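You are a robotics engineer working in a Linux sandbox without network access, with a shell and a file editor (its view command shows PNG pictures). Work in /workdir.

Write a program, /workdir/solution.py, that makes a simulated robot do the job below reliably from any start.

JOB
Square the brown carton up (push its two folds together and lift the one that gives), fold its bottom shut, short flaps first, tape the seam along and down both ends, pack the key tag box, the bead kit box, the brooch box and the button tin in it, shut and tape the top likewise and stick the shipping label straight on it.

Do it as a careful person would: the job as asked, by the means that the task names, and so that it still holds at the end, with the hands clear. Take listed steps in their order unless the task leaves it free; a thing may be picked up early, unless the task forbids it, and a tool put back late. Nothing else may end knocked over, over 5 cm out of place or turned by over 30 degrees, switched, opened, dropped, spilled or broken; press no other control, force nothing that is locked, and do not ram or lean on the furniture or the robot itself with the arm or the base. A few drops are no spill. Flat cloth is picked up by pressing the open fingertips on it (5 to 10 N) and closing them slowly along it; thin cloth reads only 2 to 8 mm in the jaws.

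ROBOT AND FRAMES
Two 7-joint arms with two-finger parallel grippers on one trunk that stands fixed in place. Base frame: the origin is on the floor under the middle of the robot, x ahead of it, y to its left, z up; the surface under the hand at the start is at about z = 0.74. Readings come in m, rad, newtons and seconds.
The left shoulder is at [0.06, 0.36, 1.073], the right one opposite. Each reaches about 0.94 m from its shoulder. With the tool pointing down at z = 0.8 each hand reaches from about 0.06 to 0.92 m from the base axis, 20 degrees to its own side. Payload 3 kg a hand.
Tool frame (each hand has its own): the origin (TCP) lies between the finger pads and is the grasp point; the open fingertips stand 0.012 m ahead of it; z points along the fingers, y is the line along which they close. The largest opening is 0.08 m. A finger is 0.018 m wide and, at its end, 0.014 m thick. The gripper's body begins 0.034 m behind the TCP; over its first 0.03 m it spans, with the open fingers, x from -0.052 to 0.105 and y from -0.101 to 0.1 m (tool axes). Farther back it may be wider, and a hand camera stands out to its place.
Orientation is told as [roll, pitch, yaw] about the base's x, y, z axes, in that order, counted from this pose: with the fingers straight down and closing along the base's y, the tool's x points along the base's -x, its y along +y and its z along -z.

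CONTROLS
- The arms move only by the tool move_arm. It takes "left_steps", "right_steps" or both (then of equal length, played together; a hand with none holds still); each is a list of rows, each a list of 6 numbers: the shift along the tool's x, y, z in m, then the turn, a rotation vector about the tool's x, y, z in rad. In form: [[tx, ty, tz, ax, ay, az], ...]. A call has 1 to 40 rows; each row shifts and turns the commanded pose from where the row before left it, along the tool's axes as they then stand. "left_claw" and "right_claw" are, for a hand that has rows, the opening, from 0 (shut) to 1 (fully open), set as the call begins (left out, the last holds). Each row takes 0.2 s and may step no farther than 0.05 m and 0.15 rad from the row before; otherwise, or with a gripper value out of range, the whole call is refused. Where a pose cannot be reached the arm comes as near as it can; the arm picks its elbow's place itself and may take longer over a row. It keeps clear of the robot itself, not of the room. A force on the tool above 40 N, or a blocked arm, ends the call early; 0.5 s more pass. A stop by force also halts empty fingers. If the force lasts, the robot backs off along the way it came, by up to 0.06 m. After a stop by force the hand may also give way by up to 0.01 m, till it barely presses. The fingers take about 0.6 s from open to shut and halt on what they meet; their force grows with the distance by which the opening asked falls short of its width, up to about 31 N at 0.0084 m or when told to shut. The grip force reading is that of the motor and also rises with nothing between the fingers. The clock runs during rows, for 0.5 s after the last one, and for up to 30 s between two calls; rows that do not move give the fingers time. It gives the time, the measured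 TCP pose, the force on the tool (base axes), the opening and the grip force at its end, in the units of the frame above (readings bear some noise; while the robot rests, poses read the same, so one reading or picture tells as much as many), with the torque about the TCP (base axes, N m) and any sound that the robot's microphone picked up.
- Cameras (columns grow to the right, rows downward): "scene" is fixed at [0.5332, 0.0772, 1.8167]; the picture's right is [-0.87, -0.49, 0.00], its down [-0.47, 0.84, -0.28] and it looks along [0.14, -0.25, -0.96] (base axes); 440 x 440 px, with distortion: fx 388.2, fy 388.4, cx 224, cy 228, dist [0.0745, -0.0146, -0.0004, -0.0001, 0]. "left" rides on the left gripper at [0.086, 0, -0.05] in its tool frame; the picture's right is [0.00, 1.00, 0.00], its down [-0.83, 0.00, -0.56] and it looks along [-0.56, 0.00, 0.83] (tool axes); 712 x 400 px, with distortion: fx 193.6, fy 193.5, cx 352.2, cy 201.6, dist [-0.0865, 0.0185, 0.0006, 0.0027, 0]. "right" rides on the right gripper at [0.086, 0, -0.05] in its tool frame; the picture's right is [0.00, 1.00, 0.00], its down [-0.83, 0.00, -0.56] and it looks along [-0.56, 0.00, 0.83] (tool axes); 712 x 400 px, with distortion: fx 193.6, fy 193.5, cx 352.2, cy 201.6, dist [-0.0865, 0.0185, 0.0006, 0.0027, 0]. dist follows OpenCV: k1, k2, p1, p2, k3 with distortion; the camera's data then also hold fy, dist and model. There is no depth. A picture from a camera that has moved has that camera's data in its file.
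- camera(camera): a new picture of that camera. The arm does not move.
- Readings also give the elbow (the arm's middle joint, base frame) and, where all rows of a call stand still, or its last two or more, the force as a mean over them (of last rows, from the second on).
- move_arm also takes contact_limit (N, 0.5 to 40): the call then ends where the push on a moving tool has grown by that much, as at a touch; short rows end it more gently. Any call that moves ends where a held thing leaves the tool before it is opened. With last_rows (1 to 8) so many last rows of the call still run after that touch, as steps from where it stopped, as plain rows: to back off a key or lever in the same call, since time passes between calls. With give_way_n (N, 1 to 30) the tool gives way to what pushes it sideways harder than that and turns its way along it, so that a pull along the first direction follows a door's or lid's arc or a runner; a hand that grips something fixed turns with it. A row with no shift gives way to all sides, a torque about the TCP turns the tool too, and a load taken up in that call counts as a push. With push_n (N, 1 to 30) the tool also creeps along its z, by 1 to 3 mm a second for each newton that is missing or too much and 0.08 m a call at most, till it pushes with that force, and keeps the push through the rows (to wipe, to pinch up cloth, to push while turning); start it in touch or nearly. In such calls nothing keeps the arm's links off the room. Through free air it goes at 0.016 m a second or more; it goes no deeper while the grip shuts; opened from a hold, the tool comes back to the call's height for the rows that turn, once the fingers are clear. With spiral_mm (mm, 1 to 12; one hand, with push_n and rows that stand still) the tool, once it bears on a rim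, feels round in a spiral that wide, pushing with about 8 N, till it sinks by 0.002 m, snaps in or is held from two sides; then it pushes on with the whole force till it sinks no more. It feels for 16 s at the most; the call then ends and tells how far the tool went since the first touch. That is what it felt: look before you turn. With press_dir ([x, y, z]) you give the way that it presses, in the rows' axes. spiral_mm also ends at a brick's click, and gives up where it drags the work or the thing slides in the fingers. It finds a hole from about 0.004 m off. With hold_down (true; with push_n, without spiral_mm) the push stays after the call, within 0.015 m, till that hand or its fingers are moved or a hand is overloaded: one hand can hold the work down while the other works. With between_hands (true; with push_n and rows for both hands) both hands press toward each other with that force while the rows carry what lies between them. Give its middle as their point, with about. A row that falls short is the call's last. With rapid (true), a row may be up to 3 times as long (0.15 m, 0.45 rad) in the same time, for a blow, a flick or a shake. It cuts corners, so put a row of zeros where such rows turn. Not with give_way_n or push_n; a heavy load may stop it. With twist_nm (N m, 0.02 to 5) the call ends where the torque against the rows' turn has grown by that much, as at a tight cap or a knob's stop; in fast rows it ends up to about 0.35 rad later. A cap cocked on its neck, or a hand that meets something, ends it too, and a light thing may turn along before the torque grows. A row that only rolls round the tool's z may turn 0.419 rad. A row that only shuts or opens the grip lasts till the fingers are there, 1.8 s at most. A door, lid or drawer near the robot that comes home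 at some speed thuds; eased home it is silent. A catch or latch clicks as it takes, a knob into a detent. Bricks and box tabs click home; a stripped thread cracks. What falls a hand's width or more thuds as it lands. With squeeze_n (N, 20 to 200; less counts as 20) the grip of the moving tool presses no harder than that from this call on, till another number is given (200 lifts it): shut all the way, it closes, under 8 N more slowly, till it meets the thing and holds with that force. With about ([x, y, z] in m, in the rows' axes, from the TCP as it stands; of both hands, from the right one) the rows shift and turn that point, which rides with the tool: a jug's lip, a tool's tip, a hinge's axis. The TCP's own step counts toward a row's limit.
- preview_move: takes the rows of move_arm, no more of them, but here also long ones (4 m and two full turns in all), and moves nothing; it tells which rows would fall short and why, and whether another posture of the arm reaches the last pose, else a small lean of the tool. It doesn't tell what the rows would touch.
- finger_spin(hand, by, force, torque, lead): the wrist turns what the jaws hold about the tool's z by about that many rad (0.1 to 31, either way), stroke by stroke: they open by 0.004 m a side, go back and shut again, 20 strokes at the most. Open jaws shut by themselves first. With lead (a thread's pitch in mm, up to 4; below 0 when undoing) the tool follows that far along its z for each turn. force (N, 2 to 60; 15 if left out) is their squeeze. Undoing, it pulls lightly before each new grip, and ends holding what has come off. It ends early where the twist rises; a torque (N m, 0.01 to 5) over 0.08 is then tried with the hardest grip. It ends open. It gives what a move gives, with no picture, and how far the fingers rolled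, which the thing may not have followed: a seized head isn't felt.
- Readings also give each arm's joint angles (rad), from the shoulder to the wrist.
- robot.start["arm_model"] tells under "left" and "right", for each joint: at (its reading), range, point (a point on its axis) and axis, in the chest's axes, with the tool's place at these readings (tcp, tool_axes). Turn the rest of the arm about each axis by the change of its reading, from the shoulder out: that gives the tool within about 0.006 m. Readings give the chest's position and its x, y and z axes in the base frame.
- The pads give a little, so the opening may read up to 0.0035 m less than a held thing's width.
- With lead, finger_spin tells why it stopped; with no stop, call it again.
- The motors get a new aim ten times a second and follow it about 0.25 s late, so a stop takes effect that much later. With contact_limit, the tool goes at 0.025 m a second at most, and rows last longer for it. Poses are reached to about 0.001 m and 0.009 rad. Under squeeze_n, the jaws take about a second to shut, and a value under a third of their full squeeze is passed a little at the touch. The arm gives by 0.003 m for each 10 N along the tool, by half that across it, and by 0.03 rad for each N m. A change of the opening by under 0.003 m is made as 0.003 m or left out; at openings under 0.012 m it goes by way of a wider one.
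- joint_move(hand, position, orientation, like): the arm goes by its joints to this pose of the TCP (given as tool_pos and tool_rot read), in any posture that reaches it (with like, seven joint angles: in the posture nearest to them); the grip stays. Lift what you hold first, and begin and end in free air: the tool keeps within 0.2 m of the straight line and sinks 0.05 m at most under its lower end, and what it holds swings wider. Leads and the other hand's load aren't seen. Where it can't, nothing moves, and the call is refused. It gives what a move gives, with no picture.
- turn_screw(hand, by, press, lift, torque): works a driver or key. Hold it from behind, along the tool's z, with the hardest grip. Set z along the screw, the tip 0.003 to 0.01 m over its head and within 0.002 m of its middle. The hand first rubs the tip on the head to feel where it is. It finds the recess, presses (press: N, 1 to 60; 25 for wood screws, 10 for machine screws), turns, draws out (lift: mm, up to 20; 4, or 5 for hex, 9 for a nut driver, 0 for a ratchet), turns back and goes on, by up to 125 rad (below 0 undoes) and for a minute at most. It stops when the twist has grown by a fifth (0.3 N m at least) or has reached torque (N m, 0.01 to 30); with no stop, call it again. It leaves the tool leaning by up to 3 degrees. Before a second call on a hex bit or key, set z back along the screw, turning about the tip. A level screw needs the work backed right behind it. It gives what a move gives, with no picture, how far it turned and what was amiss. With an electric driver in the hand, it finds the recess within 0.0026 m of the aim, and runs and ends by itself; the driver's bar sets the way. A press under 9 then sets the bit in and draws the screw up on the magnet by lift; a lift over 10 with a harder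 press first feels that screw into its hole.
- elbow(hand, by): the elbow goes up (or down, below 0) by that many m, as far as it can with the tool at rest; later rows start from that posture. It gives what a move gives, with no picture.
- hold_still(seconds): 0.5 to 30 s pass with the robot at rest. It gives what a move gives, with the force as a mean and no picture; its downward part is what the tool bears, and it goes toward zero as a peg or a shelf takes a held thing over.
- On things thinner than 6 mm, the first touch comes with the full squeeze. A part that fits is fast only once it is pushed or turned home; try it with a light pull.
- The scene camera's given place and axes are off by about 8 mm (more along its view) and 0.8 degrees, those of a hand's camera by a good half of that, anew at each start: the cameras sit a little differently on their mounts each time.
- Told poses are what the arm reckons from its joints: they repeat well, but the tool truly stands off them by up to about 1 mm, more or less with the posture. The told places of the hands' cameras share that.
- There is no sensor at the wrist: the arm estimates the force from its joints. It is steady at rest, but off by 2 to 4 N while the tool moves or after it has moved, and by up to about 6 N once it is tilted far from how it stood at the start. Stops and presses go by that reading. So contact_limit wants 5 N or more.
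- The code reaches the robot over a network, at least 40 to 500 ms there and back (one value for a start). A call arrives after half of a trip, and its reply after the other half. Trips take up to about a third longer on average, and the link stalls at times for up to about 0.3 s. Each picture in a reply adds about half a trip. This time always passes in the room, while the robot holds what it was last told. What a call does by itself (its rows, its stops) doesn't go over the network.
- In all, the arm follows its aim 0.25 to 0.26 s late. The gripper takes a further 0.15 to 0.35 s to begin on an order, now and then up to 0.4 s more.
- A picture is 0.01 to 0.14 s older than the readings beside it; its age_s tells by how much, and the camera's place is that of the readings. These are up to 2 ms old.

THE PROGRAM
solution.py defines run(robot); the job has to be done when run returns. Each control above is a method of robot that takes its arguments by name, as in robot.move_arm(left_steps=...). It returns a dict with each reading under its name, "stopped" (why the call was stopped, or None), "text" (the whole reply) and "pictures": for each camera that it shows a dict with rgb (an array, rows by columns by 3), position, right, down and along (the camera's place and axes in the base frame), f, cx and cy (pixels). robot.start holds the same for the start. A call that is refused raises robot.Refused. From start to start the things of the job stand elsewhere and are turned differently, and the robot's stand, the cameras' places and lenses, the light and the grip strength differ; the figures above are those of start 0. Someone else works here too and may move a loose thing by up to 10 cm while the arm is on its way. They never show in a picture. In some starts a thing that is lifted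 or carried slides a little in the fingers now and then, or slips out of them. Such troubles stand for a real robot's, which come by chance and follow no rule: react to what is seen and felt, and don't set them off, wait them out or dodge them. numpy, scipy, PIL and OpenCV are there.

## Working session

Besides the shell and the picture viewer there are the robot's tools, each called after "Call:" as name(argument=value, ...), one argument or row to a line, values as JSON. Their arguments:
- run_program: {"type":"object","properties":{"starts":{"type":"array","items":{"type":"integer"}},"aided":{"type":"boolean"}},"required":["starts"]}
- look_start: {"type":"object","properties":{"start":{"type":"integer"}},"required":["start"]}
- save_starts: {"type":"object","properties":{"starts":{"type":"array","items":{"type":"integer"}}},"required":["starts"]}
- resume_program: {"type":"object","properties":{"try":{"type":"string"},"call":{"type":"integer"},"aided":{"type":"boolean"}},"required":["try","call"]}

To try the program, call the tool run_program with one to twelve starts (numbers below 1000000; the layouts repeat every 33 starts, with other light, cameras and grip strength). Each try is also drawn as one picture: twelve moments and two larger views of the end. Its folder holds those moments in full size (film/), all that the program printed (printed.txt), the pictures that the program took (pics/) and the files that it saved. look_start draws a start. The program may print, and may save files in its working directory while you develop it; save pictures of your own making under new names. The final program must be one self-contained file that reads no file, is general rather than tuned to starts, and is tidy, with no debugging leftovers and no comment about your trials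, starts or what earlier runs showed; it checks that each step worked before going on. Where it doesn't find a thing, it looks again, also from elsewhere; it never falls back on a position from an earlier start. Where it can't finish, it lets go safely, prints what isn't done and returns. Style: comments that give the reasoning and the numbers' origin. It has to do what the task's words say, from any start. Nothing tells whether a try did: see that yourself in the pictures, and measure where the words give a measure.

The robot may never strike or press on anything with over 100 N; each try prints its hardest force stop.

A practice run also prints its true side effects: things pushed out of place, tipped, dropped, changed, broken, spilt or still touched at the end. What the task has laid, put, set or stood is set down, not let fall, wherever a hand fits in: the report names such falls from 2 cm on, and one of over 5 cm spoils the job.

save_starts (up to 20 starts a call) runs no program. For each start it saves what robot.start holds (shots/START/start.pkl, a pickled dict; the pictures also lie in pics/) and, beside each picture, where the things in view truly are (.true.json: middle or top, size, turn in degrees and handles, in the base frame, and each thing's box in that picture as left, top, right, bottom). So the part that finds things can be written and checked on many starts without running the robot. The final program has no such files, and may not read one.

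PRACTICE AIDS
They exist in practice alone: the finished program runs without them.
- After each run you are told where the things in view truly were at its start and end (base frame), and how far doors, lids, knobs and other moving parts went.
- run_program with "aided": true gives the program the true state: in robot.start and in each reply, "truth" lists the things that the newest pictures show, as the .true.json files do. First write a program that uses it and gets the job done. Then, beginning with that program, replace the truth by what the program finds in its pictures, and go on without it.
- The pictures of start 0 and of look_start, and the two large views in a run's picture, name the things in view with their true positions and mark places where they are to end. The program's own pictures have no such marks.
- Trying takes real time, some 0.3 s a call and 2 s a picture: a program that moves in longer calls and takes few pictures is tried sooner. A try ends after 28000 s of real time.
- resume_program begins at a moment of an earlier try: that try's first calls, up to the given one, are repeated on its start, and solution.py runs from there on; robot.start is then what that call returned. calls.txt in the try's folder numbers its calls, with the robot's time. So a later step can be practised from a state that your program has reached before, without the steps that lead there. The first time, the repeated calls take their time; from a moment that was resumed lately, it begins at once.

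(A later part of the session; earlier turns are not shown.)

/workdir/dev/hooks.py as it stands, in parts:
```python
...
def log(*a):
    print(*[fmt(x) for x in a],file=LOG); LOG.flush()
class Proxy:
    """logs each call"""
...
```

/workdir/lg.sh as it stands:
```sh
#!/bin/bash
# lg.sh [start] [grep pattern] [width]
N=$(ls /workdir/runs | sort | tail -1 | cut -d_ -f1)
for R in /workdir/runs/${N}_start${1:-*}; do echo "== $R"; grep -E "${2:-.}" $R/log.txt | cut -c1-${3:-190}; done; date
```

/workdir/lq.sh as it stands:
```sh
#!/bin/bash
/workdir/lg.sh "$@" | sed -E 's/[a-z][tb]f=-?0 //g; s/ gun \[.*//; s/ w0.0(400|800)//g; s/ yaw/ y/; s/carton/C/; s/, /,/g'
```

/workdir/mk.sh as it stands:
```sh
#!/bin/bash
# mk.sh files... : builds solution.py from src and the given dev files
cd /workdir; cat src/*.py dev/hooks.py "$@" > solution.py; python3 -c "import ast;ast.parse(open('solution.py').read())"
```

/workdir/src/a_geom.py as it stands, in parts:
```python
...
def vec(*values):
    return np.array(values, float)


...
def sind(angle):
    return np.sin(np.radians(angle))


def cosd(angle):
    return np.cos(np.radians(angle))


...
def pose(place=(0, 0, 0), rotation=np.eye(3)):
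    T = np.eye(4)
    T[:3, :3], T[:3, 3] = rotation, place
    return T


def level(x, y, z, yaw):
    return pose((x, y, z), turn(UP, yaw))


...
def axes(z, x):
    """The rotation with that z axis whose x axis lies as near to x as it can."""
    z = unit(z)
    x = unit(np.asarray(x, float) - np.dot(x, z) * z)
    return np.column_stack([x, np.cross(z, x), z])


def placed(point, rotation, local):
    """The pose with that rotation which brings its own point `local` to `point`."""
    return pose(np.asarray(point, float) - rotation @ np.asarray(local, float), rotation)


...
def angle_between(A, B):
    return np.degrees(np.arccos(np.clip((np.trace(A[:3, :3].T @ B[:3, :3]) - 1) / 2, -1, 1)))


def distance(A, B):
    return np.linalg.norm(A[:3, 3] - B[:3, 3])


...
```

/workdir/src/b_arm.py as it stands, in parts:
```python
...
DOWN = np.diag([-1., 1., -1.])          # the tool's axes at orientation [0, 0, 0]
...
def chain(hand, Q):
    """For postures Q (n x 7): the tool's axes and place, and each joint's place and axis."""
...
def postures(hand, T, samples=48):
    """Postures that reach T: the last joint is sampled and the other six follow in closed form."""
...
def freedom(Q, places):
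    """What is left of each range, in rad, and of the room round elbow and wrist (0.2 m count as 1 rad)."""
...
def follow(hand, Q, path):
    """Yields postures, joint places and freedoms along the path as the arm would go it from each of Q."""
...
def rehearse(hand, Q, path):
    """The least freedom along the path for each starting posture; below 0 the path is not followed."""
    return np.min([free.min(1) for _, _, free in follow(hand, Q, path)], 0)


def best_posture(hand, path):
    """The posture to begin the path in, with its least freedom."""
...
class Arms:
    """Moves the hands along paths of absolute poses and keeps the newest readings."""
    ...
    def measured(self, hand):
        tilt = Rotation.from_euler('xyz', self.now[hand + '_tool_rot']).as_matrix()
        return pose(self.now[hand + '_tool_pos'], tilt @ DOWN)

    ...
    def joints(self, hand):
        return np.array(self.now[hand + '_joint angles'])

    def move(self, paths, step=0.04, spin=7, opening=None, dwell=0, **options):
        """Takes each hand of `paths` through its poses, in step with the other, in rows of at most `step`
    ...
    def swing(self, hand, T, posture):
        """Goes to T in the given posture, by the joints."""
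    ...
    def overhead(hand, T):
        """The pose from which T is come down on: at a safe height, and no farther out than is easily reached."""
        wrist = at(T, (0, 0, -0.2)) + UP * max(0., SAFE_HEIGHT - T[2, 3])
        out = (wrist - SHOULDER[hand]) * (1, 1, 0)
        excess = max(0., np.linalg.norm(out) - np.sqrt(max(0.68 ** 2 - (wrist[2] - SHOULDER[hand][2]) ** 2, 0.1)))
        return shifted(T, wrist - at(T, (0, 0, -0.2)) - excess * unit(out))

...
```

Call:
resume_program(
  try="045_start15",
  call=24,
  aided=true,
)

```text
start 15: the program ran to its end; ended at 56 s after 32 calls; force stops 0; side effects: order carton right is still touched; order carton back is still touched; picture: runs/048_start15/film.png
truly, at the start (base frame, m): brown carton middle [0.623, -0.202, 0.742], turned -93.0 degrees; key tag box middle [0.573, 0.063, 0.754], turned 80.0 degrees; brown carton inside top [0.578, -0.2, 0.818], turned -93.0 degrees; bead kit box middle [0.567, 0.178, 0.757], turned 12.0 degrees; brooch box middle [0.735, 0.208, 0.756], turned -22.0 degrees; button tin middle [0.725, 0.06, 0.754], turned 59.0 degrees; shipping label middle [0.835, 0.037, 0.815], turned -117.0 degrees; brown carton left wall middle [0.624, -0.167, 0.748], turned to 2.0 degrees (shut 90.0, open 0.0); brown carton left bottom flap middle [0.539, -0.163, 0.748], turned to 0.0 degrees (shut 90.0, open 0.0); brown carton front bottom flap middle [0.534, -0.198, 0.742], turned to 0.0 degrees (shut 90.0, open 0.0); brown carton back wall middle [0.616, -0.351, 0.751], turned to 178.0 degrees (shut 90.0, open 0.0); brown carton left top flap middle [0.709, -0.17, 0.748], turned to 0.0 degrees (shut 90.0, open 0.0); brown carton front top flap middle [0.711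, -0.205, 0.742], turned to 0.0 degrees (shut 90.0, open 0.0); brown carton back bottom flap middle [0.527, -0.347, 0.751], turned to 0.0 degrees (shut 90.0, open 0.0); brown carton back top flap middle [0.705, -0.355, 0.751], turned to 0.0 degrees (shut 90.0, open 0.0); brown carton right wall middle [0.614, -0.387, 0.744], turned to 2.0 degrees (shut 90.0, open 0.0)
truly, at the end (base frame, m): brown carton middle [0.621, -0.257, 0.742], turned -93.0 degrees; brown carton inside top [0.577, -0.255, 0.818], turned -93.0 degrees; brooch box middle [0.735, 0.208, 0.756], turned -22.0 degrees; button tin middle [0.725, 0.06, 0.754], turned 59.0 degrees; shipping label middle [0.835, 0.037, 0.815], turned -117.0 degrees; brown carton right wall middle [0.618, -0.315, 0.798], turned to 135.0 degrees (shut 90.0, open 0.0); brown carton right top flap middle [0.703, -0.32, 0.798], turned to 0.0 degrees (shut 90.0, open 0.0); brown carton right bottom flap middle [0.533, -0.311, 0.798], turned to -0.0 degrees (shut 90.0, open 0.0); brown carton back wall middle [0.627, -0.151, 0.851], turned to 45.0 degrees (shut 90.0, open 0.0); brown carton front top flap middle [0.71, -0.262, 0.742], turned to 0.3 degrees (shut 90.0, open 0.0); brown carton front bottom flap middle [0.532, -0.252, 0.742], turned to 0.0 degrees (shut 90.0, open 0.0); brown carton back top flap middle [0.715, -0.156, 0.851], turned to 0.0 degrees (shut 90.0, open 0.0); brown carton back bottom flap middle [0.538, -0.146, 0.851], turned to 0.0 degrees (shut 90.0, open 0.0); brown carton left wall middle [0.63, -0.093, 0.795], turned to 135.0 degrees (shut 90.0, open 0.0); brown carton left bottom flap middle [0.545, -0.088, 0.795], turned to -0.0 degrees (shut 90.0, open 0.0); brown carton left top flap middle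 [0.715, -0.097, 0.795], turned to -0.0 degrees (shut 90.0, open 0.0)
truly, parts that move: brown carton left wall turns from 90 (shut) to 0 (open) degrees: 2 at the start, 2 to 135 on the way, 135 at the end; brown carton left bottom flap turns from 90 (shut) to 0 (open) degrees: 0 at the start, 0 to 0 on the way, -0 at the end; brown carton front bottom flap turns from 90 (shut) to 0 (open) degrees: 0 at the start, 0 to 0 on the way, 0 at the end; brown carton back wall turns from 90 (shut) to 0 (open) degrees: 178 at the start, 45 to 178 on the way, 45 at the end; brown carton left top flap turns from 90 (shut) to 0 (open) degrees: 0 at the start, 0 to 0 on the way, -0 at the end; brown carton front top flap turns from 90 (shut) to 0 (open) degrees: 0 at the start, 0 to 0.3 on the way, 0.3 at the end; brown carton back bottom flap turns from 90 (shut) to 0 (open) degrees: 0 at the start, 0 to 0 on the way, 0 at the end; brown carton back top flap turns from 90 (shut) to 0 (open) degrees: 0 at the start, 0 to 0 on the way, 0 at the end
```

```bash
cd /workdir && ./lq.sh | paste - -
```

```text
== /workdir/runs/048_start15	#1 t35  R [0.613 -0.401 0.901] F[-3.7 -4.1 19.7] 
  TRUTH#2  bw=98 lw=83 rw=83 C [0.62,-0.266,0.742] y -93.0 tilt 0	#3 t36  R [0.614 -0.395 0.902] F[-2.7 -3.8 21.9] 
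  TRUTH#4  bw=95 lw=85 rw=85 C [0.62,-0.266,0.742] y -93.0 tilt 0	#5 t37  R [0.614 -0.388 0.9] F[-4.6 -1.3 21.3] 
  TRUTH#6  bw=97 lw=83 rw=83 C [0.62,-0.253,0.742] y -93.0 tilt 0	#7 t38  R [0.614 -0.385 0.9] F[-1.8 -2.7 13.9] 
  TRUTH#8  bw=95 lw=85 rw=85 C [0.62,-0.253,0.742] y -93.0 tilt 0	#9 t39  R [0.615 -0.379 0.9] F[0 -1.7 15.2] 
  TRUTH#10  bw=93 lw=87 rw=87 C [0.62,-0.253,0.742] y -93.0 tilt 0	#11 t40  R [0.615 -0.374 0.9] F[0 -2.1 13.1] 
  TRUTH#12  bw=91 lw=89 rw=89 C [0.62,-0.253,0.742] y -93.0 tilt 0	#13 t42  R [0.615 -0.366 0.9] F[-0.1 -1 16.6] 
  TRUTH#14  bw=88 lw=92 rw=92 C [0.62,-0.253,0.742] y -93.0 tilt 0	#15 t43  R [0.616 -0.354 0.899] F[-1.4 0.5 17.1] 
  TRUTH#16  bw=83 lw=97 rw=97 C [0.621,-0.253,0.742] y -93.0 tilt 0	#17 t45  R [0.617 -0.34 0.896] F[-1.3 1.5 16] 
  TRUTH#18  bw=77 lw=103 rw=103 C [0.621,-0.253,0.742] y -93.0 tilt 0	#19 t46  R [0.618 -0.328 0.892] F[-1.6 4.2 12.6] 
  TRUTH#20  bw=72 lw=108 rw=108 C [0.621,-0.253,0.742] y -93.0 tilt 0	#21 t48  R [0.618 -0.316 0.886] F[1 4 12.8] 
  TRUTH#22  bw=67 lw=113 rw=113 C [0.621,-0.253,0.742] y -93.0 tilt 0	#23 t50  R [0.619 -0.303 0.88] F[1.8 4.5 10.3] w0.0399 
  TRUTH#24  bw=61 lw=119 rw=119 C [0.621,-0.253,0.742] y -93.0 tilt 0	#25 t51  R [0.618 -0.295 0.869] F[0.2 0.7 4.4] 
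  TRUTH#26  bw=53 lw=127 rw=127 C [0.619,-0.263,0.742] y -93.0 tilt 0	#27 t53  R [0.619 -0.285 0.861] F[-0.5 1 3.9] 
  TRUTH#28  bw=48 lw=132 rw=132 C [0.619,-0.264,0.742] y -93.0 tilt 0	#29 t54  R [0.62 -0.278 0.855] F[-2.7 -4.4 15] 
  TRUTH#30  bw=45 lw=135 rw=135 C [0.62,-0.262,0.742] y -93.0 tilt 0	#31 t56  R [0.621 -0.273 0.855] F[-3.6 -7.5 26.3] 
  TRUTH#32  bw=45 lw=135 rw=135 C [0.621,-0.257,0.742] y -93.0 tilt 0	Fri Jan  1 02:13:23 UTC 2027
```

```bash
cd /workdir && cat > kk.py <<'E'
import os,glob; os.chdir('/workdir/tmp')
for f in sorted(glob.glob('/workdir/src/[ab]_*.py')): exec(open(f).read())
np.set_printoptions(precision=2,suppress=True,linewidth=170)
LEN,WID,HGT,FLAP,CARD=0.22,0.15,0.101,0.075,0.0035
TOP=HGT/2+CARD; END=LEN/2+CARD; ROLLER=vec(0.141,-0.050,0); RR=0.012
def gun_pose(B,x,z,lean,G,y=0.0):
    a=vec(sind(lean),0,-cosd(lean)); s=vec(cosd(lean),0,sind(lean))
    return B@placed(vec(x,y,z),np.column_stack([a,s,np.cross(a,s)]),ROLLER)@G
def grasp(t,cam,a=-0.042): return pose((a,-0.0165,0),axes((sind(t),0,-cosd(t)),(cam,0,0)))
def show(h,q,path,every=4):
    tr=list(follow(h,q,path))
    for Q,P,F in tr[::every]+tr[-1:]: print(Q[0],'E',P[0,3],'W',P[0,4],'%.2f@%d'%(F.min(),F.argmin()+1))
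def tape_paths(B,G,l0=-58,l1=-12,l2=40,l3=75,lc=26):
    g=lambda x,z,l:gun_pose(B,x,z,l,G)
    p1=[g(END+RR+0.03,TOP+0.05,l0),g(END+RR+0.02,TOP-0.045,l0),g(END+RR,TOP-0.045,l0),g(END+RR,TOP,l0)]+[g(END+RR*cosd(a),TOP+RR*sind(a),l0+(l1-l0)*a/90) for a in (30,60,90)]
    p2=[g(END,TOP+RR,l1),g(0,TOP+RR,(l1+l2)/2),g(-END,TOP+RR,l2)]
    p3=[g(-END,TOP+RR,l2)]+[g(-END-RR*sind(a),TOP+RR*cosd(a),l2+(l3-l2)*a/90) for a in (30,60,90)]+[g(-END-RR,TOP-0.045,l3),g(-END-RR,TOP-0.045,50),g(-END-RR,TOP-0.045,lc),g(-END-RR-0.03,TOP,lc)]
    return p1,p2,p3
E
cat > tmp/k1.py <<'E'
exec(open('/workdir/kk.py').read())
for name,G in (('G1',grasp(23,-1)),('G2',grasp(28,1))):
  for psi in (-60,-75,-90,-105):
    print(name,psi)
    for cx in (0.55,0.62,0.69,0.76):
        row=''
        for cy in (-0.08,-0.16,-0.24,-0.32):
            one=[];three=[]
            for z in (0.866,0.794):
                p=tape_paths(level(cx,cy,z,psi),G)
                one.append(best_posture('right',p[0]+p[1]+p[2])[1]); three.append(min(best_posture('right',x)[1] for x in p))
            row+='  %5.2f/%5.2f'%(max(-1,min(one)),max(-1,min(three)))
        print('  ',cx,row)
E
time python3 tmp/k1.py
```

```text
G1 -60
   0.55   -0.14/-0.10  -0.76/-0.18  -0.58/-0.10  -0.49/ 0.00
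   0.62   -0.77/ 0.12  -0.75/ 0.10  -0.72/ 0.03  -0.57/-0.01
   0.69   -0.77/ 0.10  -0.80/-0.00  -1.00/-0.00  -1.00/-0.14
   0.76   -1.00/-0.06  -1.00/-0.10  -1.00/-1.00  -1.00/-1.00
G1 -75
   0.55   -0.02/ 0.13  -0.04/ 0.15  -0.23/ 0.10  -0.79/ 0.12
   0.62   -0.00/ 0.24  -0.04/ 0.24  -0.42/ 0.12  -0.76/ 0.12
   0.69    0.07/ 0.32  -0.00/ 0.14  -0.61/ 0.12  -1.00/ 0.07
   0.76   -1.00/ 0.15  -1.00/ 0.12  -0.26/ 0.10  -1.00/ 0.00
G1 -90
   0.55   -0.20/-0.20  -0.08/-0.08   0.04/ 0.13   0.03/ 0.11
   0.62   -0.20/-0.17  -0.10/ 0.04   0.01/ 0.27   0.11/ 0.24
   0.69   -1.00/-1.00  -0.09/ 0.22   0.00/ 0.26   0.06/ 0.24
   0.76   -1.00/-1.00  -0.08/ 0.24   0.05/ 0.30  -0.16/ 0.14
G1 -105
   0.55   -1.00/-1.00  -0.23/-0.21  -0.11/-0.10  -0.02/-0.00
   0.62   -1.00/-1.00  -0.32/-0.30  -0.17/-0.17  -0.07/ 0.07
   0.69   -1.00/-1.00  -1.00/-1.00  -0.21/-0.01  -0.10/ 0.21
   0.76   -1.00/-1.00  -1.00/-1.00  -1.00/-1.00  -0.11/ 0.21
G2 -60
   0.55   -0.77/-0.10  -0.55/-0.18  -0.30/-0.15  -0.21/-0.00
   0.62   -0.76/ 0.23  -0.71/ 0.14  -0.56/ 0.17  -0.60/ 0.02
   0.69   -0.54/ 0.41  -0.76/ 0.15  -0.64/ 0.22  -0.85/-0.61
   0.76   -0.67/-0.00  -0.53/-0.50  -1.00/-1.00  -1.00/-1.00
G2 -75
   0.55   -0.37/ 0.28  -0.08/ 0.17  -0.52/ 0.09  -0.48/ 0.12
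   0.62    0.12/ 0.43  -0.48/ 0.48  -0.76/ 0.41  -0.66/ 0.32
   0.69   -0.05/ 0.52  -0.71/ 0.48  -0.59/ 0.25  -0.64/ 0.10
   0.76   -0.41/ 0.48  -0.50/ 0.28  -0.30/ 0.40  -0.52/ 0.28
G2 -90
   0.55   -0.09/-0.09  -0.03/ 0.04   0.06/ 0.14  -0.07/ 0.27
   0.62   -0.09/ 0.12   0.00/ 0.12  -0.02/ 0.44  -0.46/ 0.47
   0.69   -1.00/-1.00   0.00/ 0.32   0.08/ 0.46  -0.56/ 0.49
   0.76   -1.00/-1.00  -0.38/-0.24  -0.04/ 0.52  -0.41/ 0.49
G2 -105
   0.55   -1.00/-1.00  -0.12/-0.12  -0.01/-0.01   0.10/ 0.11
   0.62   -1.00/-1.00  -1.00/-1.00  -0.07/-0.07   0.04/ 0.11
   0.69   -1.00/-1.00  -1.00/-1.00  -0.09/ 0.00   0.00/ 0.35
   0.76   -1.00/-1.00  -1.00/-1.00  -1.00/-1.00  -0.01/ 0.20
real	0m26.134s
user	0m24.097s
sys	0m0.130s
```

```bash
cd /workdir && cat > tmp/k2.py <<'E'
exec(open('/workdir/kk.py').read())
G=grasp(28,1)
for z in (0.866,):
    p=tape_paths(level(0.66,-0.2,z,-80),G)
    for x in p:
        Q=postures('right',x[0],72); Q=Q[freedom(Q,chain('right',Q)[2]).min(1)>0]
        w=rehearse('right',Q,x); Qe=list(follow('right',Q,x))[-1][0]
        print('phase')
        for i in np.argsort(-w)[:8]:
            if w[i]>0.1: print('  %.2f'%w[i],Q[i],Qe[i],chain('right',Q[i:i+1])[2][0,3])
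E
python3 tmp/k2.py
```

```text
phase
  0.77 [-0.26  0.32 -0.19  2.01  1.79  1.05 -1.23] [ 0.04  0.02 -0.03  2.14  1.97  0.26 -1.87] [ 0.23 -0.42  1.35]
  0.71 [ 0.44  0.51 -1.    2.03  2.    1.33 -1.15] [ 1.14  0.05 -1.14  2.15  1.97  0.3  -1.84] [ 0.27 -0.34  1.33]
  0.66 [-1.44  0.67  1.2   2.01  1.35  0.52 -1.23] [-1.36  0.23  1.45  2.09  2.03  0.08 -2.09] [ 0.17 -0.57  1.3 ]
  0.66 [ 1.7  -0.67 -1.94  2.01  1.35  0.52 -1.23] [ 1.78 -0.23 -1.69  2.09  2.03  0.08 -2.09] [ 0.17 -0.57  1.3 ]
  0.26 [-1.62  1.3   1.47  2.14 -0.01  0.11 -0.34] [-1.46  0.51  1.47  2.39  0.   -0.32 -0.35] [ 0.13 -0.67  1.15]
  0.26 [ 1.52 -1.3  -1.68  2.14 -0.01  0.11 -0.34] [ 1.68 -0.51 -1.67  2.39  0.   -0.32 -0.35] [ 0.13 -0.67  1.15]
  0.25 [-1.61  1.27  1.47  2.13  0.1   0.11 -0.42] [-1.47  0.53  1.5   2.39  0.1  -0.32 -0.44] [ 0.13 -0.67  1.16]
  0.25 [ 1.53 -1.27 -1.67  2.13  0.1   0.11 -0.42] [ 1.68 -0.53 -1.64  2.39  0.1  -0.32 -0.44] [ 0.13 -0.67  1.16]
phase
  0.65 [-1.55  1.01  1.54  2.14 -1.97  0.26  1.19] [-0.48  0.53  1.36  2.06 -1.96  1.2   1.25] [ 0.15 -0.63  1.24]
  0.59 [-1.55  1.14  1.58  2.16 -1.97  0.36  1.11] [-0.51  0.61  1.42  2.07 -2.    1.26  1.23] [ 0.15 -0.64  1.21]
  0.59 [-1.54  0.91  1.5   2.12 -1.98  0.18  1.27] [-0.46  0.48  1.32  2.06 -1.93  1.16  1.26] [ 0.15 -0.61  1.26]
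  0.56 [-1.52  0.84  1.46  2.1  -2.01  0.12  1.35] [-0.44  0.45  1.29  2.06 -1.91  1.13  1.27] [ 0.15 -0.6   1.28]
  0.53 [-1.5   0.77  1.43  2.08 -2.04  0.06  1.43] [-0.43  0.43  1.27  2.06 -1.9   1.11  1.28] [ 0.16 -0.58  1.29]
  0.47 [-1.49  0.73  1.4   2.06 -2.09  0.03  1.51] [-0.42  0.42  1.25  2.06 -1.9   1.1   1.28] [ 0.16 -0.57  1.3 ]
  0.45 [-1.55  1.28  1.63  2.18 -1.99  0.48  1.03] [-0.53  0.71  1.48  2.08 -2.06  1.34  1.19] [ 0.15 -0.66  1.17]
  0.35 [-1.47  0.69  1.38  2.04 -2.14 -0.01  1.59] [-0.41  0.41  1.24  2.06 -1.89  1.1   1.28] [ 0.16 -0.56  1.31]
phase
  0.60 [-0.54  0.72  1.48  2.08 -2.07  1.34  1.19] [-0.62  0.76  1.55  2.09 -2.06  1.23  1.35] [ 0.28 -0.4   1.31]
  0.55 [-0.44  0.46  1.29  2.06 -1.92  1.13  1.27] [-0.56  0.48  1.38  2.07 -1.91  1.01  1.43] [ 0.24 -0.36  1.35]
  0.51 [-0.55  0.92  1.58  2.1  -2.2   1.5   1.11] [-0.62  0.98  1.63  2.11 -2.18  1.4   1.26] [ 0.32 -0.42  1.26]
  0.41 [-0.55  1.1   1.64  2.11 -2.31  1.62  1.03] [-0.61  1.16  1.69  2.13 -2.3   1.53  1.18] [ 0.34 -0.44  1.22]
  0.31 [-0.54  1.25  1.69  2.13 -2.43  1.71  0.95] [-0.59  1.32  1.74  2.14 -2.41  1.63  1.09] [ 0.36 -0.44  1.18]
  0.24 [ 0.87  0.17 -0.19  2.04 -1.66  0.76  1.35] [ 0.81  0.14 -0.18  2.04 -1.65  0.61  1.52] [ 0.16 -0.27  1.37]
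  0.21 [-0.52  1.39  1.72  2.14 -2.53  1.79  0.87] [-0.56  1.46  1.78  2.16 -2.51  1.71  1.01] [ 0.37 -0.44  1.14]
  0.10 [-0.5   1.51  1.76  2.16 -2.64  1.85  0.79] [-0.54  1.59  1.81  2.17 -2.61  1.77  0.93] [ 0.37 -0.44  1.11]
```

```bash
cd /workdir && for i in 23 24 25 26; do echo "--- e$i"; cat dev/e$i.py; done; for r in 038 039 040 041; do echo == $r; cut -c1-170 runs/${r}_start4/log.txt | head -14; done
```

```text
--- e23
def run(robot):
    b=Arms(robot); b.strict=False
    log(b.joints('right'),b.joints('left'))
    b.move(left=shifted(b.aim['left'],UP*0.1))
    b.move(right=shifted(b.aim['right'],vec(0.05,0.0,0.12)));b.move(right=shifted(b.aim['right'],vec(0.2,-0.2,0.0)))
    b.tell()
    B,th=true_box(b); log(B[:3,3],B[:3,0],th)
    b.move(left=B@pose((-0.22,0.07,0.07),axes((0.3,-0.2,-0.8),(-1,0,0)))); b.tell('left')
    b.move(left=B@pose((-0.17,0.12,0.02),axes((0.0,-0.5,-0.8),(0,1,0)))); b.tell('left')
--- e24
def gun_pose(B,x,z,lean,G,y=0.0):
    a=vec(sind(lean),0,-cosd(lean)); s=vec(cosd(lean),0,sind(lean))
    return B@tip_pose(vec(x,y,z),np.column_stack([a,s,np.cross(a,s)]),ROLLER)@G
def grasp(t,cam,a=-0.05): return pose((a,-0.0165,0),axes((sind(t),0,-cosd(t)),(cam,0,0)))
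def tape_path(B,G,l0=-60,l1=80):
    return [gun_pose(B,*p,G) for p in ((END+RR,TOP-0.05,l0),(END+RR,TOP,l0),(END,TOP+RR,-25),(END,TOP+RR,5),(0,TOP+RR,15),(-END,TOP+RR,40),(-END-RR,TOP,l1),(-END-RR,TOP-0.055,l1),(-END-RR-0.005,TOP-0.055,30))]
def run(robot):
    b=Arms(robot); b.strict=False
    b.move(left=pose((0.4,0.55,1.1),R0))
    G=grasp(28,1,-0.042)
    for psi,x,y,z in ((-72,0.67,-0.22,0.866),(-72,0.67,-0.22,0.81),(-80,0.67,-0.28,0.81)):
        log('-----',psi,x,y,z)
        P=tape_path(pose((x,y,z),Rz(psi)),G)
        b.jump('right',pose((0.5,-0.55,1.1),R0),like=(-0.4,0.2,0,2,0,1,0))
        try: b.jump('right',shifted(P[0],UP*0.05),like=(-1.3,1.0,1.05,1.8,1.0,0.5,-1.3))
        except robot.Refused as e: log(e); continue
        for T in P:
            b.move(right=T,step=0.02,spin=4); log('      q',b.joints('right'),b.now['right_elbow'])
        b.move(right=shifted(b.aim['right'],UP*0.05))
--- e25
def run(robot):
    b=Arms(robot); b.strict=False
    B=pose((0.6215,-0.1535,0.866))
    b.move(right=gun_at(B,-END-RR-0.005,TOP-0.036,52),step=0.005)
    for l in (46,42,38,34,30,26,22,18):
        b.move(right=gun_at(B,-END-RR+0.001,TOP-0.036,l),spin=1.5); log('lean',l)
    b.tell('left')
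    b.move(right=gun_at(B,-END-0.05,TOP-0.036,l),spin=2,step=0.003); b.tell('left')
--- e26
def run(robot):
    b=Arms(robot); b.strict=False
    t=b.truth['red tape gun']
    G=pose((*t['centre'][:2],TABLE+0.029),Rz(t['yaw']))
    b.move(right=pose((0.6,-0.5,1.0),R0),claw={'right':0.08})
    for place,target,top in (((0.11,-0.02,0.13),(0.12,-0.03,0),(-1,0,0)),((0.17,-0.03,0.14),(0.12,-0.03,0),(-1,0,0)),((0.12,0.06,0.12),(0.11,-0.0,0),(0,-1,0)),((0.16,0.09,0.10),(0.12,-0.0,0),(-0.5,-1,0)),((0.1,-0.12,0.12),(0.12,-0.03,0),(0,-1,0))):
        T=G@eye(vec(*place),vec(*target),vec(*top))
        b.move(right=[pose(b.aim['right'][:3,3]+UP*0.08,b.aim['right'][:3,:3]),shifted(T,UP*0.08),T]); b.look('right')
== 038
#1 t400 R [0.3472, -0.1539, 1.0038] err [1.1, -0.4, -0.2] 0.5 F [-0.8, 0.4, -4.6] T [0.08, 0.11, -0.07] w 0.0231 24.3
  TRUTH#2  babo=89 bawa=90 brown carton [0.621, -0.077, 0.866] yaw -180.0 tilt 90 frbo=90 frto=0 lebo=90 lewa=90 red tape gun [0.398, -0.156, 0.981] yaw -6.0 tilt 88 ribo
#3 t402 R [0.3577, -0.1542, 1.0206] err [0.3, -0.7, -0.1] 0.8 F [-1.4, 2.1, -3.5] T [-0.18, 0.04, -0.19] w 0.0231 25.2
  TRUTH#4  babo=89 bawa=90 brown carton [0.621, -0.077, 0.866] yaw -180.0 tilt 90 frbo=90 frto=0 lebo=90 lewa=90 red tape gun [0.405, -0.156, 0.991] yaw -7.0 tilt 87 ribo
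#5 t403 R [0.3746, -0.1539, 1.0312] err [-0.2, -0.4, 0.1] 0.9 F [-0.7, 1.1, -3.2] T [-0.04, 0.11, -0.19] w 0.0231 25.3
  TRUTH#6  babo=89 bawa=90 brown carton [0.621, -0.077, 0.866] yaw -180.0 tilt 90 frbo=90 frto=0 lebo=90 lewa=90 red tape gun [0.419, -0.156, 0.997] yaw -8.0 tilt 87 ribo
#7 t405 R [0.3902, -0.154, 1.0385] err [0.1, -0.5, 0.1] 0.8 F [-2.4, 2.1, -3.6] T [-0.23, 0.0, -0.42] w 0.0231 24.9
  TRUTH#8  babo=89 bawa=90 brown carton [0.621, -0.077, 0.866] yaw -180.0 tilt 90 frbo=90 frto=0 lebo=90 lewa=90 red tape gun [0.431, -0.156, 1.0] yaw -9.0 tilt 87 ribo=9
#9 t406 R [0.4062, -0.1546, 1.0454] err [0.3, -1.1, 1.0] 0.9 F [-0.5, 0.1, -4.0] T [0.0, 0.01, -0.08] w 0.0231 24.9
  TRUTH#10  babo=89 bawa=90 brown carton [0.621, -0.077, 0.866] yaw -180.0 tilt 90 frbo=90 frto=0 lebo=90 lewa=90 red tape gun [0.444, -0.157, 1.004] yaw -10.0 tilt 86 ri
#11 t407 R [0.4217, -0.1543, 1.0498] err [-0.5, -0.8, 0.9] 1.0 F [-1.6, 1.7, -4.1] T [0.03, -0.04, -0.22] w 0.0228 24.8
  TRUTH#12  babo=89 bawa=90 brown carton [0.621, -0.077, 0.866] yaw -180.0 tilt 90 frbo=90 frto=0 lebo=90 lewa=90 red tape gun [0.457, -0.157, 1.005] yaw -12.0 tilt 86 ri
#13 t408 R [0.4389, -0.1544, 1.0534] err [0.1, -0.9, 1.4] 0.9 F [-1.9, 0.9, -4.2] T [-0.03, -0.04, -0.24] w 0.0224 24.9
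  TRUTH#14  babo=89 bawa=90 brown carton [0.621, -0.077, 0.866] yaw -180.0 tilt 90 frbo=90 frto=0 lebo=90 lewa=90 red tape gun [0.471, -0.157, 1.007] yaw -14.0 tilt 86 ri
== 039
#1 t2 R [0.5997, -0.4997, 1.0003] err [-0.3, 0.3, 0.3] 0.1 F [-0.3, 1.1, -0.2] T [-0.09, 0.06, -0.05] w 0.0799 0.1
   !! SHORT right [-0.173, 1.251, -0.171, 0.459, -0.091, 1.848, -0.408] [0.7462, -0.5671, 0.9065] [0.7582, -0.5724, 0.8133] 2.3069
#2 t5 R [0.7462, -0.5671, 0.9065] err [-12.0, 5.3, 93.2] 2.3 F [-0.1, -0.3, -0.4] T [0.18, 0.05, 0.14] w 0.0799 0.1
   !! SHORT right [-0.169, 1.215, -0.176, 0.459, -0.091, 1.883, -0.417] [0.7442, -0.5657, 0.9334] [0.7792, -0.5722, 0.8101] 26.6577
#4 t6 R [0.7442, -0.5657, 0.9334] err [-35.0, 6.5, 123.3] 26.7 F [0.0, 1.0, 0.2] T [0.08, -0.04, 0.0] w 0.0799 0.1
   !! SHORT right [-0.168, 1.187, -0.18, 0.468, -0.091, 1.902, -0.422] [0.742, -0.5659, 0.9495] [0.6958, -0.4966, 0.7899] 95.9449
#6 t7 R [0.742, -0.5659, 0.9495] err [46.2, -69.3, 159.6] 95.9 F [1.1, 0.7, -2.4] T [0.08, 0.29, 0.17] w 0.0799 0.1
   !! SHORT right [-0.162, 1.164, -0.192, 0.468, -0.084, 1.927, -0.431] [0.7397, -0.565, 0.9667] [0.7329, -0.4893, 0.7749] 78.0695
#8 t7 R [0.7397, -0.565, 0.9667] err [6.8, -75.7, 191.8] 78.1 F [0.7, 0.1, -2.6] T [0.11, 0.19, 0.15] w 0.0799 0.0
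   !! SHORT right [-0.161, 1.15, -0.195, 0.469, -0.084, 1.937, -0.433] [0.7383, -0.5643, 0.9765] [0.7075, -0.5867, 0.8434] 98.049
#10 t8 R [0.7383, -0.5643, 0.9765] err [30.8, 22.4, 133.1] 98.0 F [0.5, 0.3, -0.8] T [-0.01, 0.06, 0.12] w 0.0799 0.1
== 040
#1 t400 R [0.3623, -0.1543, 1.0167] err [1.2, -0.8, -0.3] 1.0 F [0.0, 0.6, -3.9] T [0.14, 0.03, -0.12] w 0.0231 24.3
#2 t402 R [0.3805, -0.1539, 1.0298] err [0.6, -0.4, 0.0] 1.1 F [-1.6, 1.6, -2.8] T [-0.13, 0.02, -0.15] w 0.0231 25.2
lean 46
#3 t403 R [0.3894, -0.1543, 1.0384] err [-0.1, -0.8, 1.0] 0.7 F [-2.3, 1.0, -4.3] T [-0.05, 0.05, -0.29] w 0.0231 25.1
lean 42
#4 t404 R [0.4, -0.1537, 1.0443] err [0.4, -0.2, 0.2] 0.7 F [-0.7, 1.8, -3.9] T [-0.13, 0.0, -0.16] w 0.0231 25.2
lean 38
#5 t405 R [0.4111, -0.1543, 1.0509] err [0.8, -0.8, 0.8] 0.8 F [-1.0, 0.7, -3.1] T [-0.24, 0.04, -0.2] w 0.0231 24.7
lean 34
#6 t406 R [0.4216, -0.1543, 1.0558] err [0.1, -0.8, 0.6] 1.0 F [-0.7, 0.5, -4.0] T [-0.04, 0.01, -0.03] w 0.0231 25.0
lean 30
#7 t407 R [0.4334, -0.1541, 1.0608] err [0.3, -0.6, 1.4] 1.0 F [-1.3, 1.7, -4.3] T [0.06, -0.03, -0.21] w 0.0231 24.9
lean 26
#8 t408 R [0.4452, -0.1542, 1.0634] err [0.2, -0.7, 0.8] 0.8 F [-1.4, 0.9, -4.5] T [0.0, -0.06, -0.19] w 0.0228 24.3
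== 041
#1 t401 R [0.3617, -0.1538, 1.0277] err [0.6, -0.3, -0.3] 0.7 F [-0.9, 0.8, -4.0] T [0.07, 0.05, -0.21] w 0.0231 24.3
#2 t402 R [0.3832, -0.1534, 1.0402] err [0.3, 0.1, -0.6] 0.9 F [-1.3, 1.7, -3.2] T [-0.19, 0.05, -0.15] w 0.0231 25.2
lean 46
#3 t403 R [0.3939, -0.154, 1.0486] err [-0.2, -0.5, 0.2] 0.9 F [-0.7, 0.9, -3.4] T [-0.04, 0.1, -0.21] w 0.0231 24.7
lean 42
#4 t404 R [0.4057, -0.1534, 1.0556] err [-0.1, 0.1, 0.5] 1.0 F [-2.4, 1.3, -4.0] T [-0.12, 0.03, -0.34] w 0.0231 25.4
lean 38
#5 t405 R [0.4177, -0.1536, 1.0613] err [-0.3, -0.1, 0.2] 0.8 F [-1.5, 0.8, -3.9] T [0.04, -0.03, -0.24] w 0.0231 25.5
lean 34
#6 t407 R [0.4302, -0.1543, 1.0672] err [-0.3, -0.8, 1.0] 0.7 F [-2.7, 0.8, -3.7] T [-0.1, 0.09, -0.28] w 0.0231 25.0
lean 30
#7 t408 R [0.4429, -0.1537, 1.0708] err [-0.5, -0.2, 0.4] 0.4 F [-3.1, 0.0, -4.5] T [-0.1, 0.48, -0.25] w 0.0231 24.7
   >> heard: snap
lean 26
```

```bash
cd /workdir && sed -n '/^LEN/,$p' kk.py | grep -v '^def show' | sed '/tr=list/d;/for Q,P,F in tr/d' > dev/x4.py && cat >> dev/x4.py <<'E'
def run(robot):
    r=Proxy(robot); b=Arms(r)
    b.move({'left':pose((0.4,0.55,1.1),DOWN)})
    G=grasp(28,1)
    for mode,c in (('elbow',(0.66,-0.2,0.866,-80)),('rows',(0.66,-0.2,0.83,-85)),('jm',(0.66,-0.2,0.866,-80))):
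        p=tape_paths(level(*c),G)
        b.move({'right':b.overhead('right',b.aim['right'])})
        b.swing('right',b.overhead('right',p[0][0]),vec(-1.44,0.67,1.2,2.01,1.35,0.52,-1.23))
        b.move({'right':p[0]},step=0.03); log(b.joints('right'),b.now['right_elbow'])
        T=b.aim['right']
        if mode=='elbow':
            for k in range(6):
                b.now=r.elbow(hand='right',by=-0.03); log(b.joints('right'),b.now['right_elbow'],distance(b.measured('right'),T),angle_between(b.measured('right'),T))
        if mode=='jm':
            for q7 in np.linspace(b.joints('right')[6],1.2,8)[1:]:
                Q=postures('right',T,200); q=b.joints('right').copy(); q[4]-=(q7-q[6])*1.25; q[6]=q7
                q=Q[np.abs(Q-q).max(1).argmin()]
                b.swing('right',T,q); log('want',np.round(q,2))
        try:
            for P in p[1]+p[2]:
                b.move({'right':P},step=0.02,spin=4); log('   ',b.joints('right'),distance(b.measured('right'),P))
        except Trouble as e: log(e)
E
./mk.sh dev/x4.py
```

```text
(no output)
```

Call:
run_program(
  starts=[28],
)

```text
start 28: the program crashed; ended at 43 s after 21 calls; force stops 0; side effects: none; picture: runs/049_start28/film.png
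truly, at the start (base frame, m): brown carton middle [0.755, -0.244, 0.742], turned -84.0 degrees; key tag box middle [0.609, -0.012, 0.754], turned 138.0 degrees; brown carton inside top [0.711, -0.248, 0.818], turned -84.0 degrees; bead kit box middle [0.638, 0.109, 0.757], turned -98.0 degrees; brooch box middle [0.73, 0.141, 0.756], turned -125.0 degrees; button tin middle [0.732, -0.053, 0.754], turned -153.0 degrees; shipping label middle [0.855, 0.085, 0.815], turned -119.0 degrees; brown carton back bottom flap middle [0.682, -0.402, 0.751], turned to 0.0 degrees (shut 90.0, open 0.0); brown carton front bottom flap middle [0.667, -0.253, 0.742], turned to 0.0 degrees (shut 90.0, open 0.0); brown carton left bottom flap middle [0.667, -0.217, 0.748], turned to 0.0 degrees (shut 90.0, open 0.0); label feeder middle [0.878, 0.072, 0.777], turned -119.0 degrees; brown carton back wall middle [0.771, -0.393, 0.751], turned to 178.0 degrees (shut 90.0, open 0.0); brown carton left wall middle [0.752, -0.209, 0.748], turned to 2.0 degrees (shut 90.0, open 0.0); brown carton back top flap middle [0.859, -0.384, 0.751], turned to 0.0 degrees (shut 90.0, open 0.0)
truly, at the end (base frame, m): brown carton middle [0.755, -0.244, 0.742], turned -84.0 degrees; key tag box middle [0.609, -0.012, 0.754], turned 138.0 degrees; brown carton inside top [0.711, -0.248, 0.818], turned -84.0 degrees; bead kit box middle [0.638, 0.109, 0.757], turned -98.0 degrees; brooch box middle [0.73, 0.141, 0.756], turned -125.0 degrees; button tin middle [0.732, -0.053, 0.754], turned -153.0 degrees; shipping label middle [0.855, 0.085, 0.815], turned -119.0 degrees; label feeder middle [0.878, 0.072, 0.777], turned -119.0 degrees; brown carton left bottom flap middle [0.667, -0.217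, 0.748], turned to 0.0 degrees (shut 90.0, open 0.0); brown carton left wall middle [0.752, -0.209, 0.748], turned to 2.0 degrees (shut 90.0, open 0.0); brown carton front bottom flap middle [0.667, -0.253, 0.742], turned to 0.0 degrees (shut 90.0, open 0.0); brown carton left top flap middle [0.836, -0.2, 0.748], turned to 0.0 degrees (shut 90.0, open 0.0)
truly, parts that move: brown carton back bottom flap turns from 90 (shut) to 0 (open) degrees: 0 at the start, 0 to 0 on the way, 0 at the end; brown carton front bottom flap turns from 90 (shut) to 0 (open) degrees: 0 at the start, 0 to 0 on the way, 0 at the end; brown carton left bottom flap turns from 90 (shut) to 0 (open) degrees: 0 at the start, 0 to 0 on the way, 0 at the end; brown carton back wall turns from 90 (shut) to 0 (open) degrees: 178 at the start, 178 to 178 on the way, 178 at the end; brown carton left wall turns from 90 (shut) to 0 (open) degrees: 2 at the start, 2 to 2 on the way, 2 at the end; brown carton back top flap turns from 90 (shut) to 0 (open) degrees: 0 at the start, 0 to 0 on the way, 0 at the end; brown carton front top flap turns from 90 (shut) to 0 (open) degrees: 0 at the start, 0 to 0 on the way, 0 at the end; brown carton left top flap turns from 90 (shut) to 0 (open) degrees: 0 at the start, 0 to 0 on the way, 0 at the end
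Traceback (most recent call last):
  File "solution.py", line 377, in run
    b.move({'right':b.overhead('right',b.aim['right'])})
    ~~~~~~^^^^^^^^^^^^^^^^^^^^^^^^^^^^^^^^^^^^^^^^^^^^^^
  File "solution.py", line 277, in move
    raise Trouble(stopped)
<run_path>.Trouble: the right hand fell short
```

```bash
cd /workdir && ./lq.sh | sed -E 's/ F\[[^]]*\]//' | paste - - | cut -c1-220
```

```text
== /workdir/runs/049_start28	#1 t4  L [0.4 0.55 1.101] w0.0799 
#2 t5  R [0.535 -0.381 1.1] w0.0799 	#3 t8 joint_move R [0.717 -0.524 1.1] w0.0799 q[-1.49 0.53 1.25 2 1.35 0.59 -1.09] 
#4 t12  R [0.692 -0.381 1.104] w0.0799 	[-1.358 0.197 1.431 2.098 2.026 0.106 -2.061] [0.155,-0.414,1.3808]
#5 t14 elbow R [0.692 -0.381 1.104] w0.0799 	[-1.354 0.443 1.473 1.963 2.449 -0.082 -2.681] [0.1711,-0.482,1.355] 0.0004612 0.1767
#6 t15 elbow R [0.692 -0.381 1.104] w0.0799 	[-1.346 0.475 1.447 1.929 2.623 -0.101 -2.89] [0.174,-0.491,1.3488] 0.0005282 0.2496
#7 t16 elbow R [0.692 -0.381 1.104] w0.0799 	[-1.346 0.475 1.447 1.929 2.621 -0.101 -2.89] [0.174,-0.491,1.3488] 0.0005282 0.2496
#8 t17 elbow R [0.692 -0.381 1.104] w0.0799 	[-1.346 0.475 1.447 1.929 2.621 -0.101 -2.89] [0.174,-0.491,1.3488] 0.0004493 0.2496
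#9 t18 elbow R [0.692 -0.381 1.104] w0.0799 	[-1.346 0.475 1.447 1.929 2.621 -0.101 -2.89] [0.174,-0.491,1.3488] 0.0004493 0.2496
#10 t19 elbow R [0.692 -0.381 1.104] w0.0799 	[-1.346 0.475 1.447 1.929 2.621 -0.101 -2.89] [0.174,-0.491,1.3488] 0.0004493 0.2496
#11 t20  R [0.692 -0.381 1.104] w0.0799 	    [-1.346 0.475 1.447 1.929 2.621 -0.101 -2.89] 0.0004493
#12 t22  R [0.674 -0.284 1.111] w0.0799 	the right hand fell short
#13 t23  R [0.675 -0.284 1.111] w0.0799 	#14 t26 joint_move R [0.688 -0.527 1.1] w0.0799 q[-1.65 0.46 1.38 2.11 1.51 0.55 -1.19] 
#15 t31  R [0.676 -0.384 1.068] w0.0799 	[-1.131 0.131 1.157 2.126 2.424 0.143 -2.379] [0.1599,-0.3949,1.382]
#16 t32  R [0.676 -0.384 1.068] w0.0799 	    [-1.134 0.133 1.161 2.126 2.419 0.145 -2.374] 0.000372
#17 t37  R [0.66 -0.189 1.081] w0.0799 	    [1.653 0.613 -1.356 1.977 2.745 -0.049 -2.328] 0.001088
#18 t40  R [0.642 0.004 1.056] w0.0799 	    [1.548 1.089 -1.169 1.363 2.869 -0.572 -2.445] 0.001712
#19 t41  R [0.642 0.003 1.057] w0.0799 	    [1.548 1.087 -1.168 1.365 2.868 -0.572 -2.445] 0.001943
#20 t42  R [0.642 0.003 1.057] w0.0799 	the right hand fell short
#21 t43  R [0.641 0.001 1.078] w0.0799 	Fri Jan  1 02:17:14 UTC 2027
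```

```bash
cd /workdir && cat > tmp/k2.py <<'E'
exec(open('/workdir/kk.py').read())
G=grasp(28,1)
for c in ((0.66,-0.2,0.866,-85),(0.66,-0.2,0.794,-85)):
    p=tape_paths(level(*c),G); P=p[0]+p[1]+p[2]
    q,w=best_posture('right',P); print(c,w); show('right',q,P,6)
T=tape_paths(level(0.66,-0.2,0.866,-85),G)[1][0]
Q=postures('right',T,40); Q=Q[(Q[:,1]*np.sign(-Q[:,0])>0)]; Q=Q[Q[:,1]>0]
F=freedom(Q,chain('right',Q)[2]); E=chain('right',Q)[2][:,3]
for q,f,e in zip(Q,F,E):
    if f.min()>-0.1: print(q,'%.2f'%f.min(),e)
E
python3 tmp/k2.py
```

```text
(0.66, -0.2, 0.866, -85) 0.05332882409506523
[-1.39  1.03  1.03  1.74 -2.11 -0.52  1.96] E [ 0.18 -0.63  1.2 ] W [ 0.54 -0.69  1.04] 0.05@6
[-1.44  1.34  1.08  1.82 -2.15 -0.34  1.69] E [ 0.17 -0.66  1.11] W [ 0.52 -0.65  0.93] 0.23@6
[-1.5   1.11  1.21  1.94 -2.15 -0.23  1.72] E [ 0.16 -0.65  1.19] W [ 0.52 -0.63  1.04] 0.35@6
[-1.56  0.86  1.41  2.08 -2.21  0.02  1.7 ] E [ 0.14 -0.61  1.27] W [ 0.51 -0.56  1.15] 0.38@7
[-1.57  0.64  1.57  2.18 -2.21  0.22  1.72] E [ 0.14 -0.55  1.33] W [ 0.5  -0.46  1.2 ] 0.36@7
[-1.47  0.37  1.71  2.22 -2.05  0.43  1.68] E [ 0.15 -0.46  1.37] W [ 0.49 -0.31  1.23] 0.39@7
[-0.92  0.2   1.43  2.16 -1.83  0.68  1.52] E [ 0.17 -0.37  1.38] W [ 0.47 -0.17  1.23] 0.08@13
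[-0.31  0.49  1.18  1.97 -1.87  1.21  1.26] E [ 0.25 -0.34  1.34] W [ 0.45 -0.03  1.2 ] 0.58@13
[ 0.04  0.68  0.99  1.82 -1.99  1.51  1.04] E [ 0.29 -0.28  1.29] W [0.43 0.05 1.14] 0.79@13
[ 0.27  0.88  0.82  1.69 -2.12  1.68  0.9 ] E [ 0.31 -0.23  1.23] W [0.42 0.1  1.05] 0.74@5
[ 0.06  0.75  0.96  1.84 -2.04  1.51  1.13] E [ 0.31 -0.28  1.27] W [0.44 0.05 1.1 ] 0.82@5
[-0.32  0.57  1.16  2.02 -1.97  1.19  1.42] E [ 0.27 -0.35  1.32] W [ 0.46 -0.04  1.16] 0.65@7
[-0.43  0.49  1.27  1.99 -1.86  1.08  1.43] E [ 0.25 -0.36  1.34] W [ 0.46 -0.05  1.22] 0.64@7
(0.66, -0.2, 0.794, -85) 0.121808510638298
[-1.42  1.27  1.08  1.69 -2.33 -0.43  1.96] E [ 0.18 -0.66  1.13] W [ 0.54 -0.69  0.96] 0.12@7
[-1.42  1.54  1.08  1.69 -2.4  -0.33  1.77] E [ 0.18 -0.66  1.04] W [ 0.52 -0.65  0.86] 0.19@2
[-1.49  1.33  1.2   1.88 -2.41 -0.16  1.79] E [ 0.16 -0.67  1.12] W [ 0.52 -0.63  0.97] 0.28@7
[-1.52  1.08  1.36  2.09 -2.47  0.13  1.77] E [ 0.15 -0.64  1.21] W [ 0.52 -0.56  1.08] 0.30@7
[-1.47  0.86  1.47  2.22 -2.45  0.37  1.77] E [ 0.17 -0.6   1.27] W [ 0.51 -0.46  1.14] 0.30@7
[-1.25  0.63  1.53  2.28 -2.29  0.66  1.74] E [ 0.2  -0.51  1.33] W [ 0.49 -0.31  1.17] 0.34@7
[-0.8   0.53  1.38  2.21 -2.11  0.96  1.58] E [ 0.24 -0.43  1.34] W [ 0.47 -0.17  1.16] 0.49@7
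[-0.28  0.67  1.16  2.   -2.04  1.33  1.35] E [ 0.29 -0.35  1.3 ] W [ 0.45 -0.03  1.14] 0.69@13
[ 0.07  0.83  0.97  1.82 -2.11  1.58  1.11] E [ 0.32 -0.27  1.25] W [0.43 0.06 1.08] 0.75@5
[ 0.3   1.03  0.8   1.64 -2.21  1.72  0.96] E [ 0.33 -0.21  1.19] W [0.43 0.11 0.98] 0.65@5
[ 0.08  0.91  0.93  1.82 -2.16  1.58  1.2 ] E [ 0.33 -0.27  1.23] W [0.44 0.05 1.03] 0.70@5
[-0.27  0.75  1.12  2.03 -2.13  1.3   1.5 ] E [ 0.31 -0.35  1.28] W [ 0.46 -0.04  1.1 ] 0.58@7
[-0.38  0.68  1.24  2.03 -2.05  1.2   1.52] E [ 0.29 -0.37  1.3 ] W [ 0.46 -0.05  1.15] 0.55@7
[-1.38  0.89  1.74  2.29  1.01 -0.63 -1.45] -0.05 [ 0.18 -0.58  1.28]
[-1.41  0.79  1.71  2.32  0.93 -0.55 -1.3 ] 0.02 [ 0.17 -0.56  1.3 ]
[-1.44  0.7   1.69  2.35  0.84 -0.5  -1.15] 0.08 [ 0.17 -0.54  1.32]
[-1.46  0.64  1.67  2.38  0.73 -0.46 -1.01] 0.11 [ 0.16 -0.53  1.33]
[-1.48  0.58  1.64  2.4   0.61 -0.44 -0.86] 0.14 [ 0.16 -0.52  1.34]
[-1.49  0.53  1.62  2.42  0.48 -0.42 -0.71] 0.16 [ 0.15 -0.51  1.35]
[-1.5   0.49  1.59  2.43  0.34 -0.4  -0.57] 0.17 [ 0.15 -0.5   1.35]
[-1.51  0.45  1.55  2.44  0.2  -0.4  -0.42] 0.18 [ 0.15 -0.49  1.36]
[-1.51  0.41  1.51  2.45  0.06 -0.39 -0.27] 0.18 [ 0.15 -0.48  1.36]
[-1.5   0.37  1.46  2.45 -0.08 -0.39 -0.12] 0.18 [ 0.15 -0.48  1.36]
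[-1.48  0.33  1.41  2.44 -0.22 -0.4   0.02] 0.18 [ 0.15 -0.47  1.37]
[-1.44  0.29  1.33  2.43 -0.36 -0.41  0.17] 0.17 [ 0.15 -0.46  1.37]
[-1.38  0.25  1.23  2.42 -0.49 -0.42  0.32] 0.16 [ 0.16 -0.45  1.37]
[-1.28  0.21  1.09  2.4  -0.62 -0.44  0.46] 0.14 [ 0.16 -0.44  1.37]
[-1.07  0.16  0.86  2.37 -0.74 -0.47  0.61] 0.11 [ 0.16 -0.42  1.38]
[-0.66  0.12  0.4   2.34 -0.85 -0.51  0.76] 0.07 [ 0.17 -0.4   1.38]
[-1.46  0.44  1.42  1.99 -2.9  -0.05 -3.65] -0.03 [ 0.16 -0.5   1.35]
[-1.43  0.35  1.46  1.99  2.9  -0.05 -3.06] -0.04 [ 0.16 -0.47  1.37]
[-1.43  0.33  1.48  2.    2.78 -0.04 -2.91] 0.08 [ 0.16 -0.46  1.37]
[-1.44  0.31  1.49  2.02  2.67 -0.03 -2.77] 0.20 [ 0.15 -0.45  1.37]
[-1.44  0.27  1.51  2.04  2.55 -0.01 -2.62] 0.31 [ 0.15 -0.44  1.38]
[-1.46  0.23  1.52  2.06  2.44  0.01 -2.47] 0.42 [ 0.15 -0.43  1.38]
[-1.47  0.18  1.54  2.09  2.34  0.04 -2.33] 0.52 [ 0.15 -0.41  1.38]
[-1.51  0.12  1.56  2.12  2.25  0.09 -2.18] 0.62 [ 0.14 -0.39  1.39]
[-1.71  0.03  1.74  2.15  2.17  0.16 -2.03] 0.70 [ 0.14 -0.36  1.39]
[-1.54  1.79  1.79  2.31 -2.2   0.95  0.9 ] -0.06 [ 0.15 -0.67  1.02]
[-1.58  1.51  1.72  2.28 -2.13  0.74  1.05] 0.22 [ 0.14 -0.68  1.11]
[-1.61  1.25  1.66  2.25 -2.09  0.54  1.2 ] 0.48 [ 0.13 -0.66  1.18]
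[-1.61  1.03  1.61  2.21 -2.08  0.37  1.34] 0.70 [ 0.13 -0.63  1.24]
[-1.61  0.87  1.56  2.18 -2.12  0.24  1.49] 0.59 [ 0.13 -0.6   1.28]
[-1.59  0.74  1.52  2.15 -2.18  0.15  1.64] 0.44 [ 0.14 -0.58  1.3 ]
[-1.57  0.66  1.48  2.11 -2.26  0.09  1.78] 0.29 [ 0.14 -0.56  1.32]
[-1.55  0.59  1.46  2.09 -2.35  0.04  1.93] 0.15 [ 0.15 -0.54  1.33]
[-1.53  0.55  1.44  2.06 -2.46  0.01  2.08] 0.00 [ 0.15 -0.53  1.34]
```

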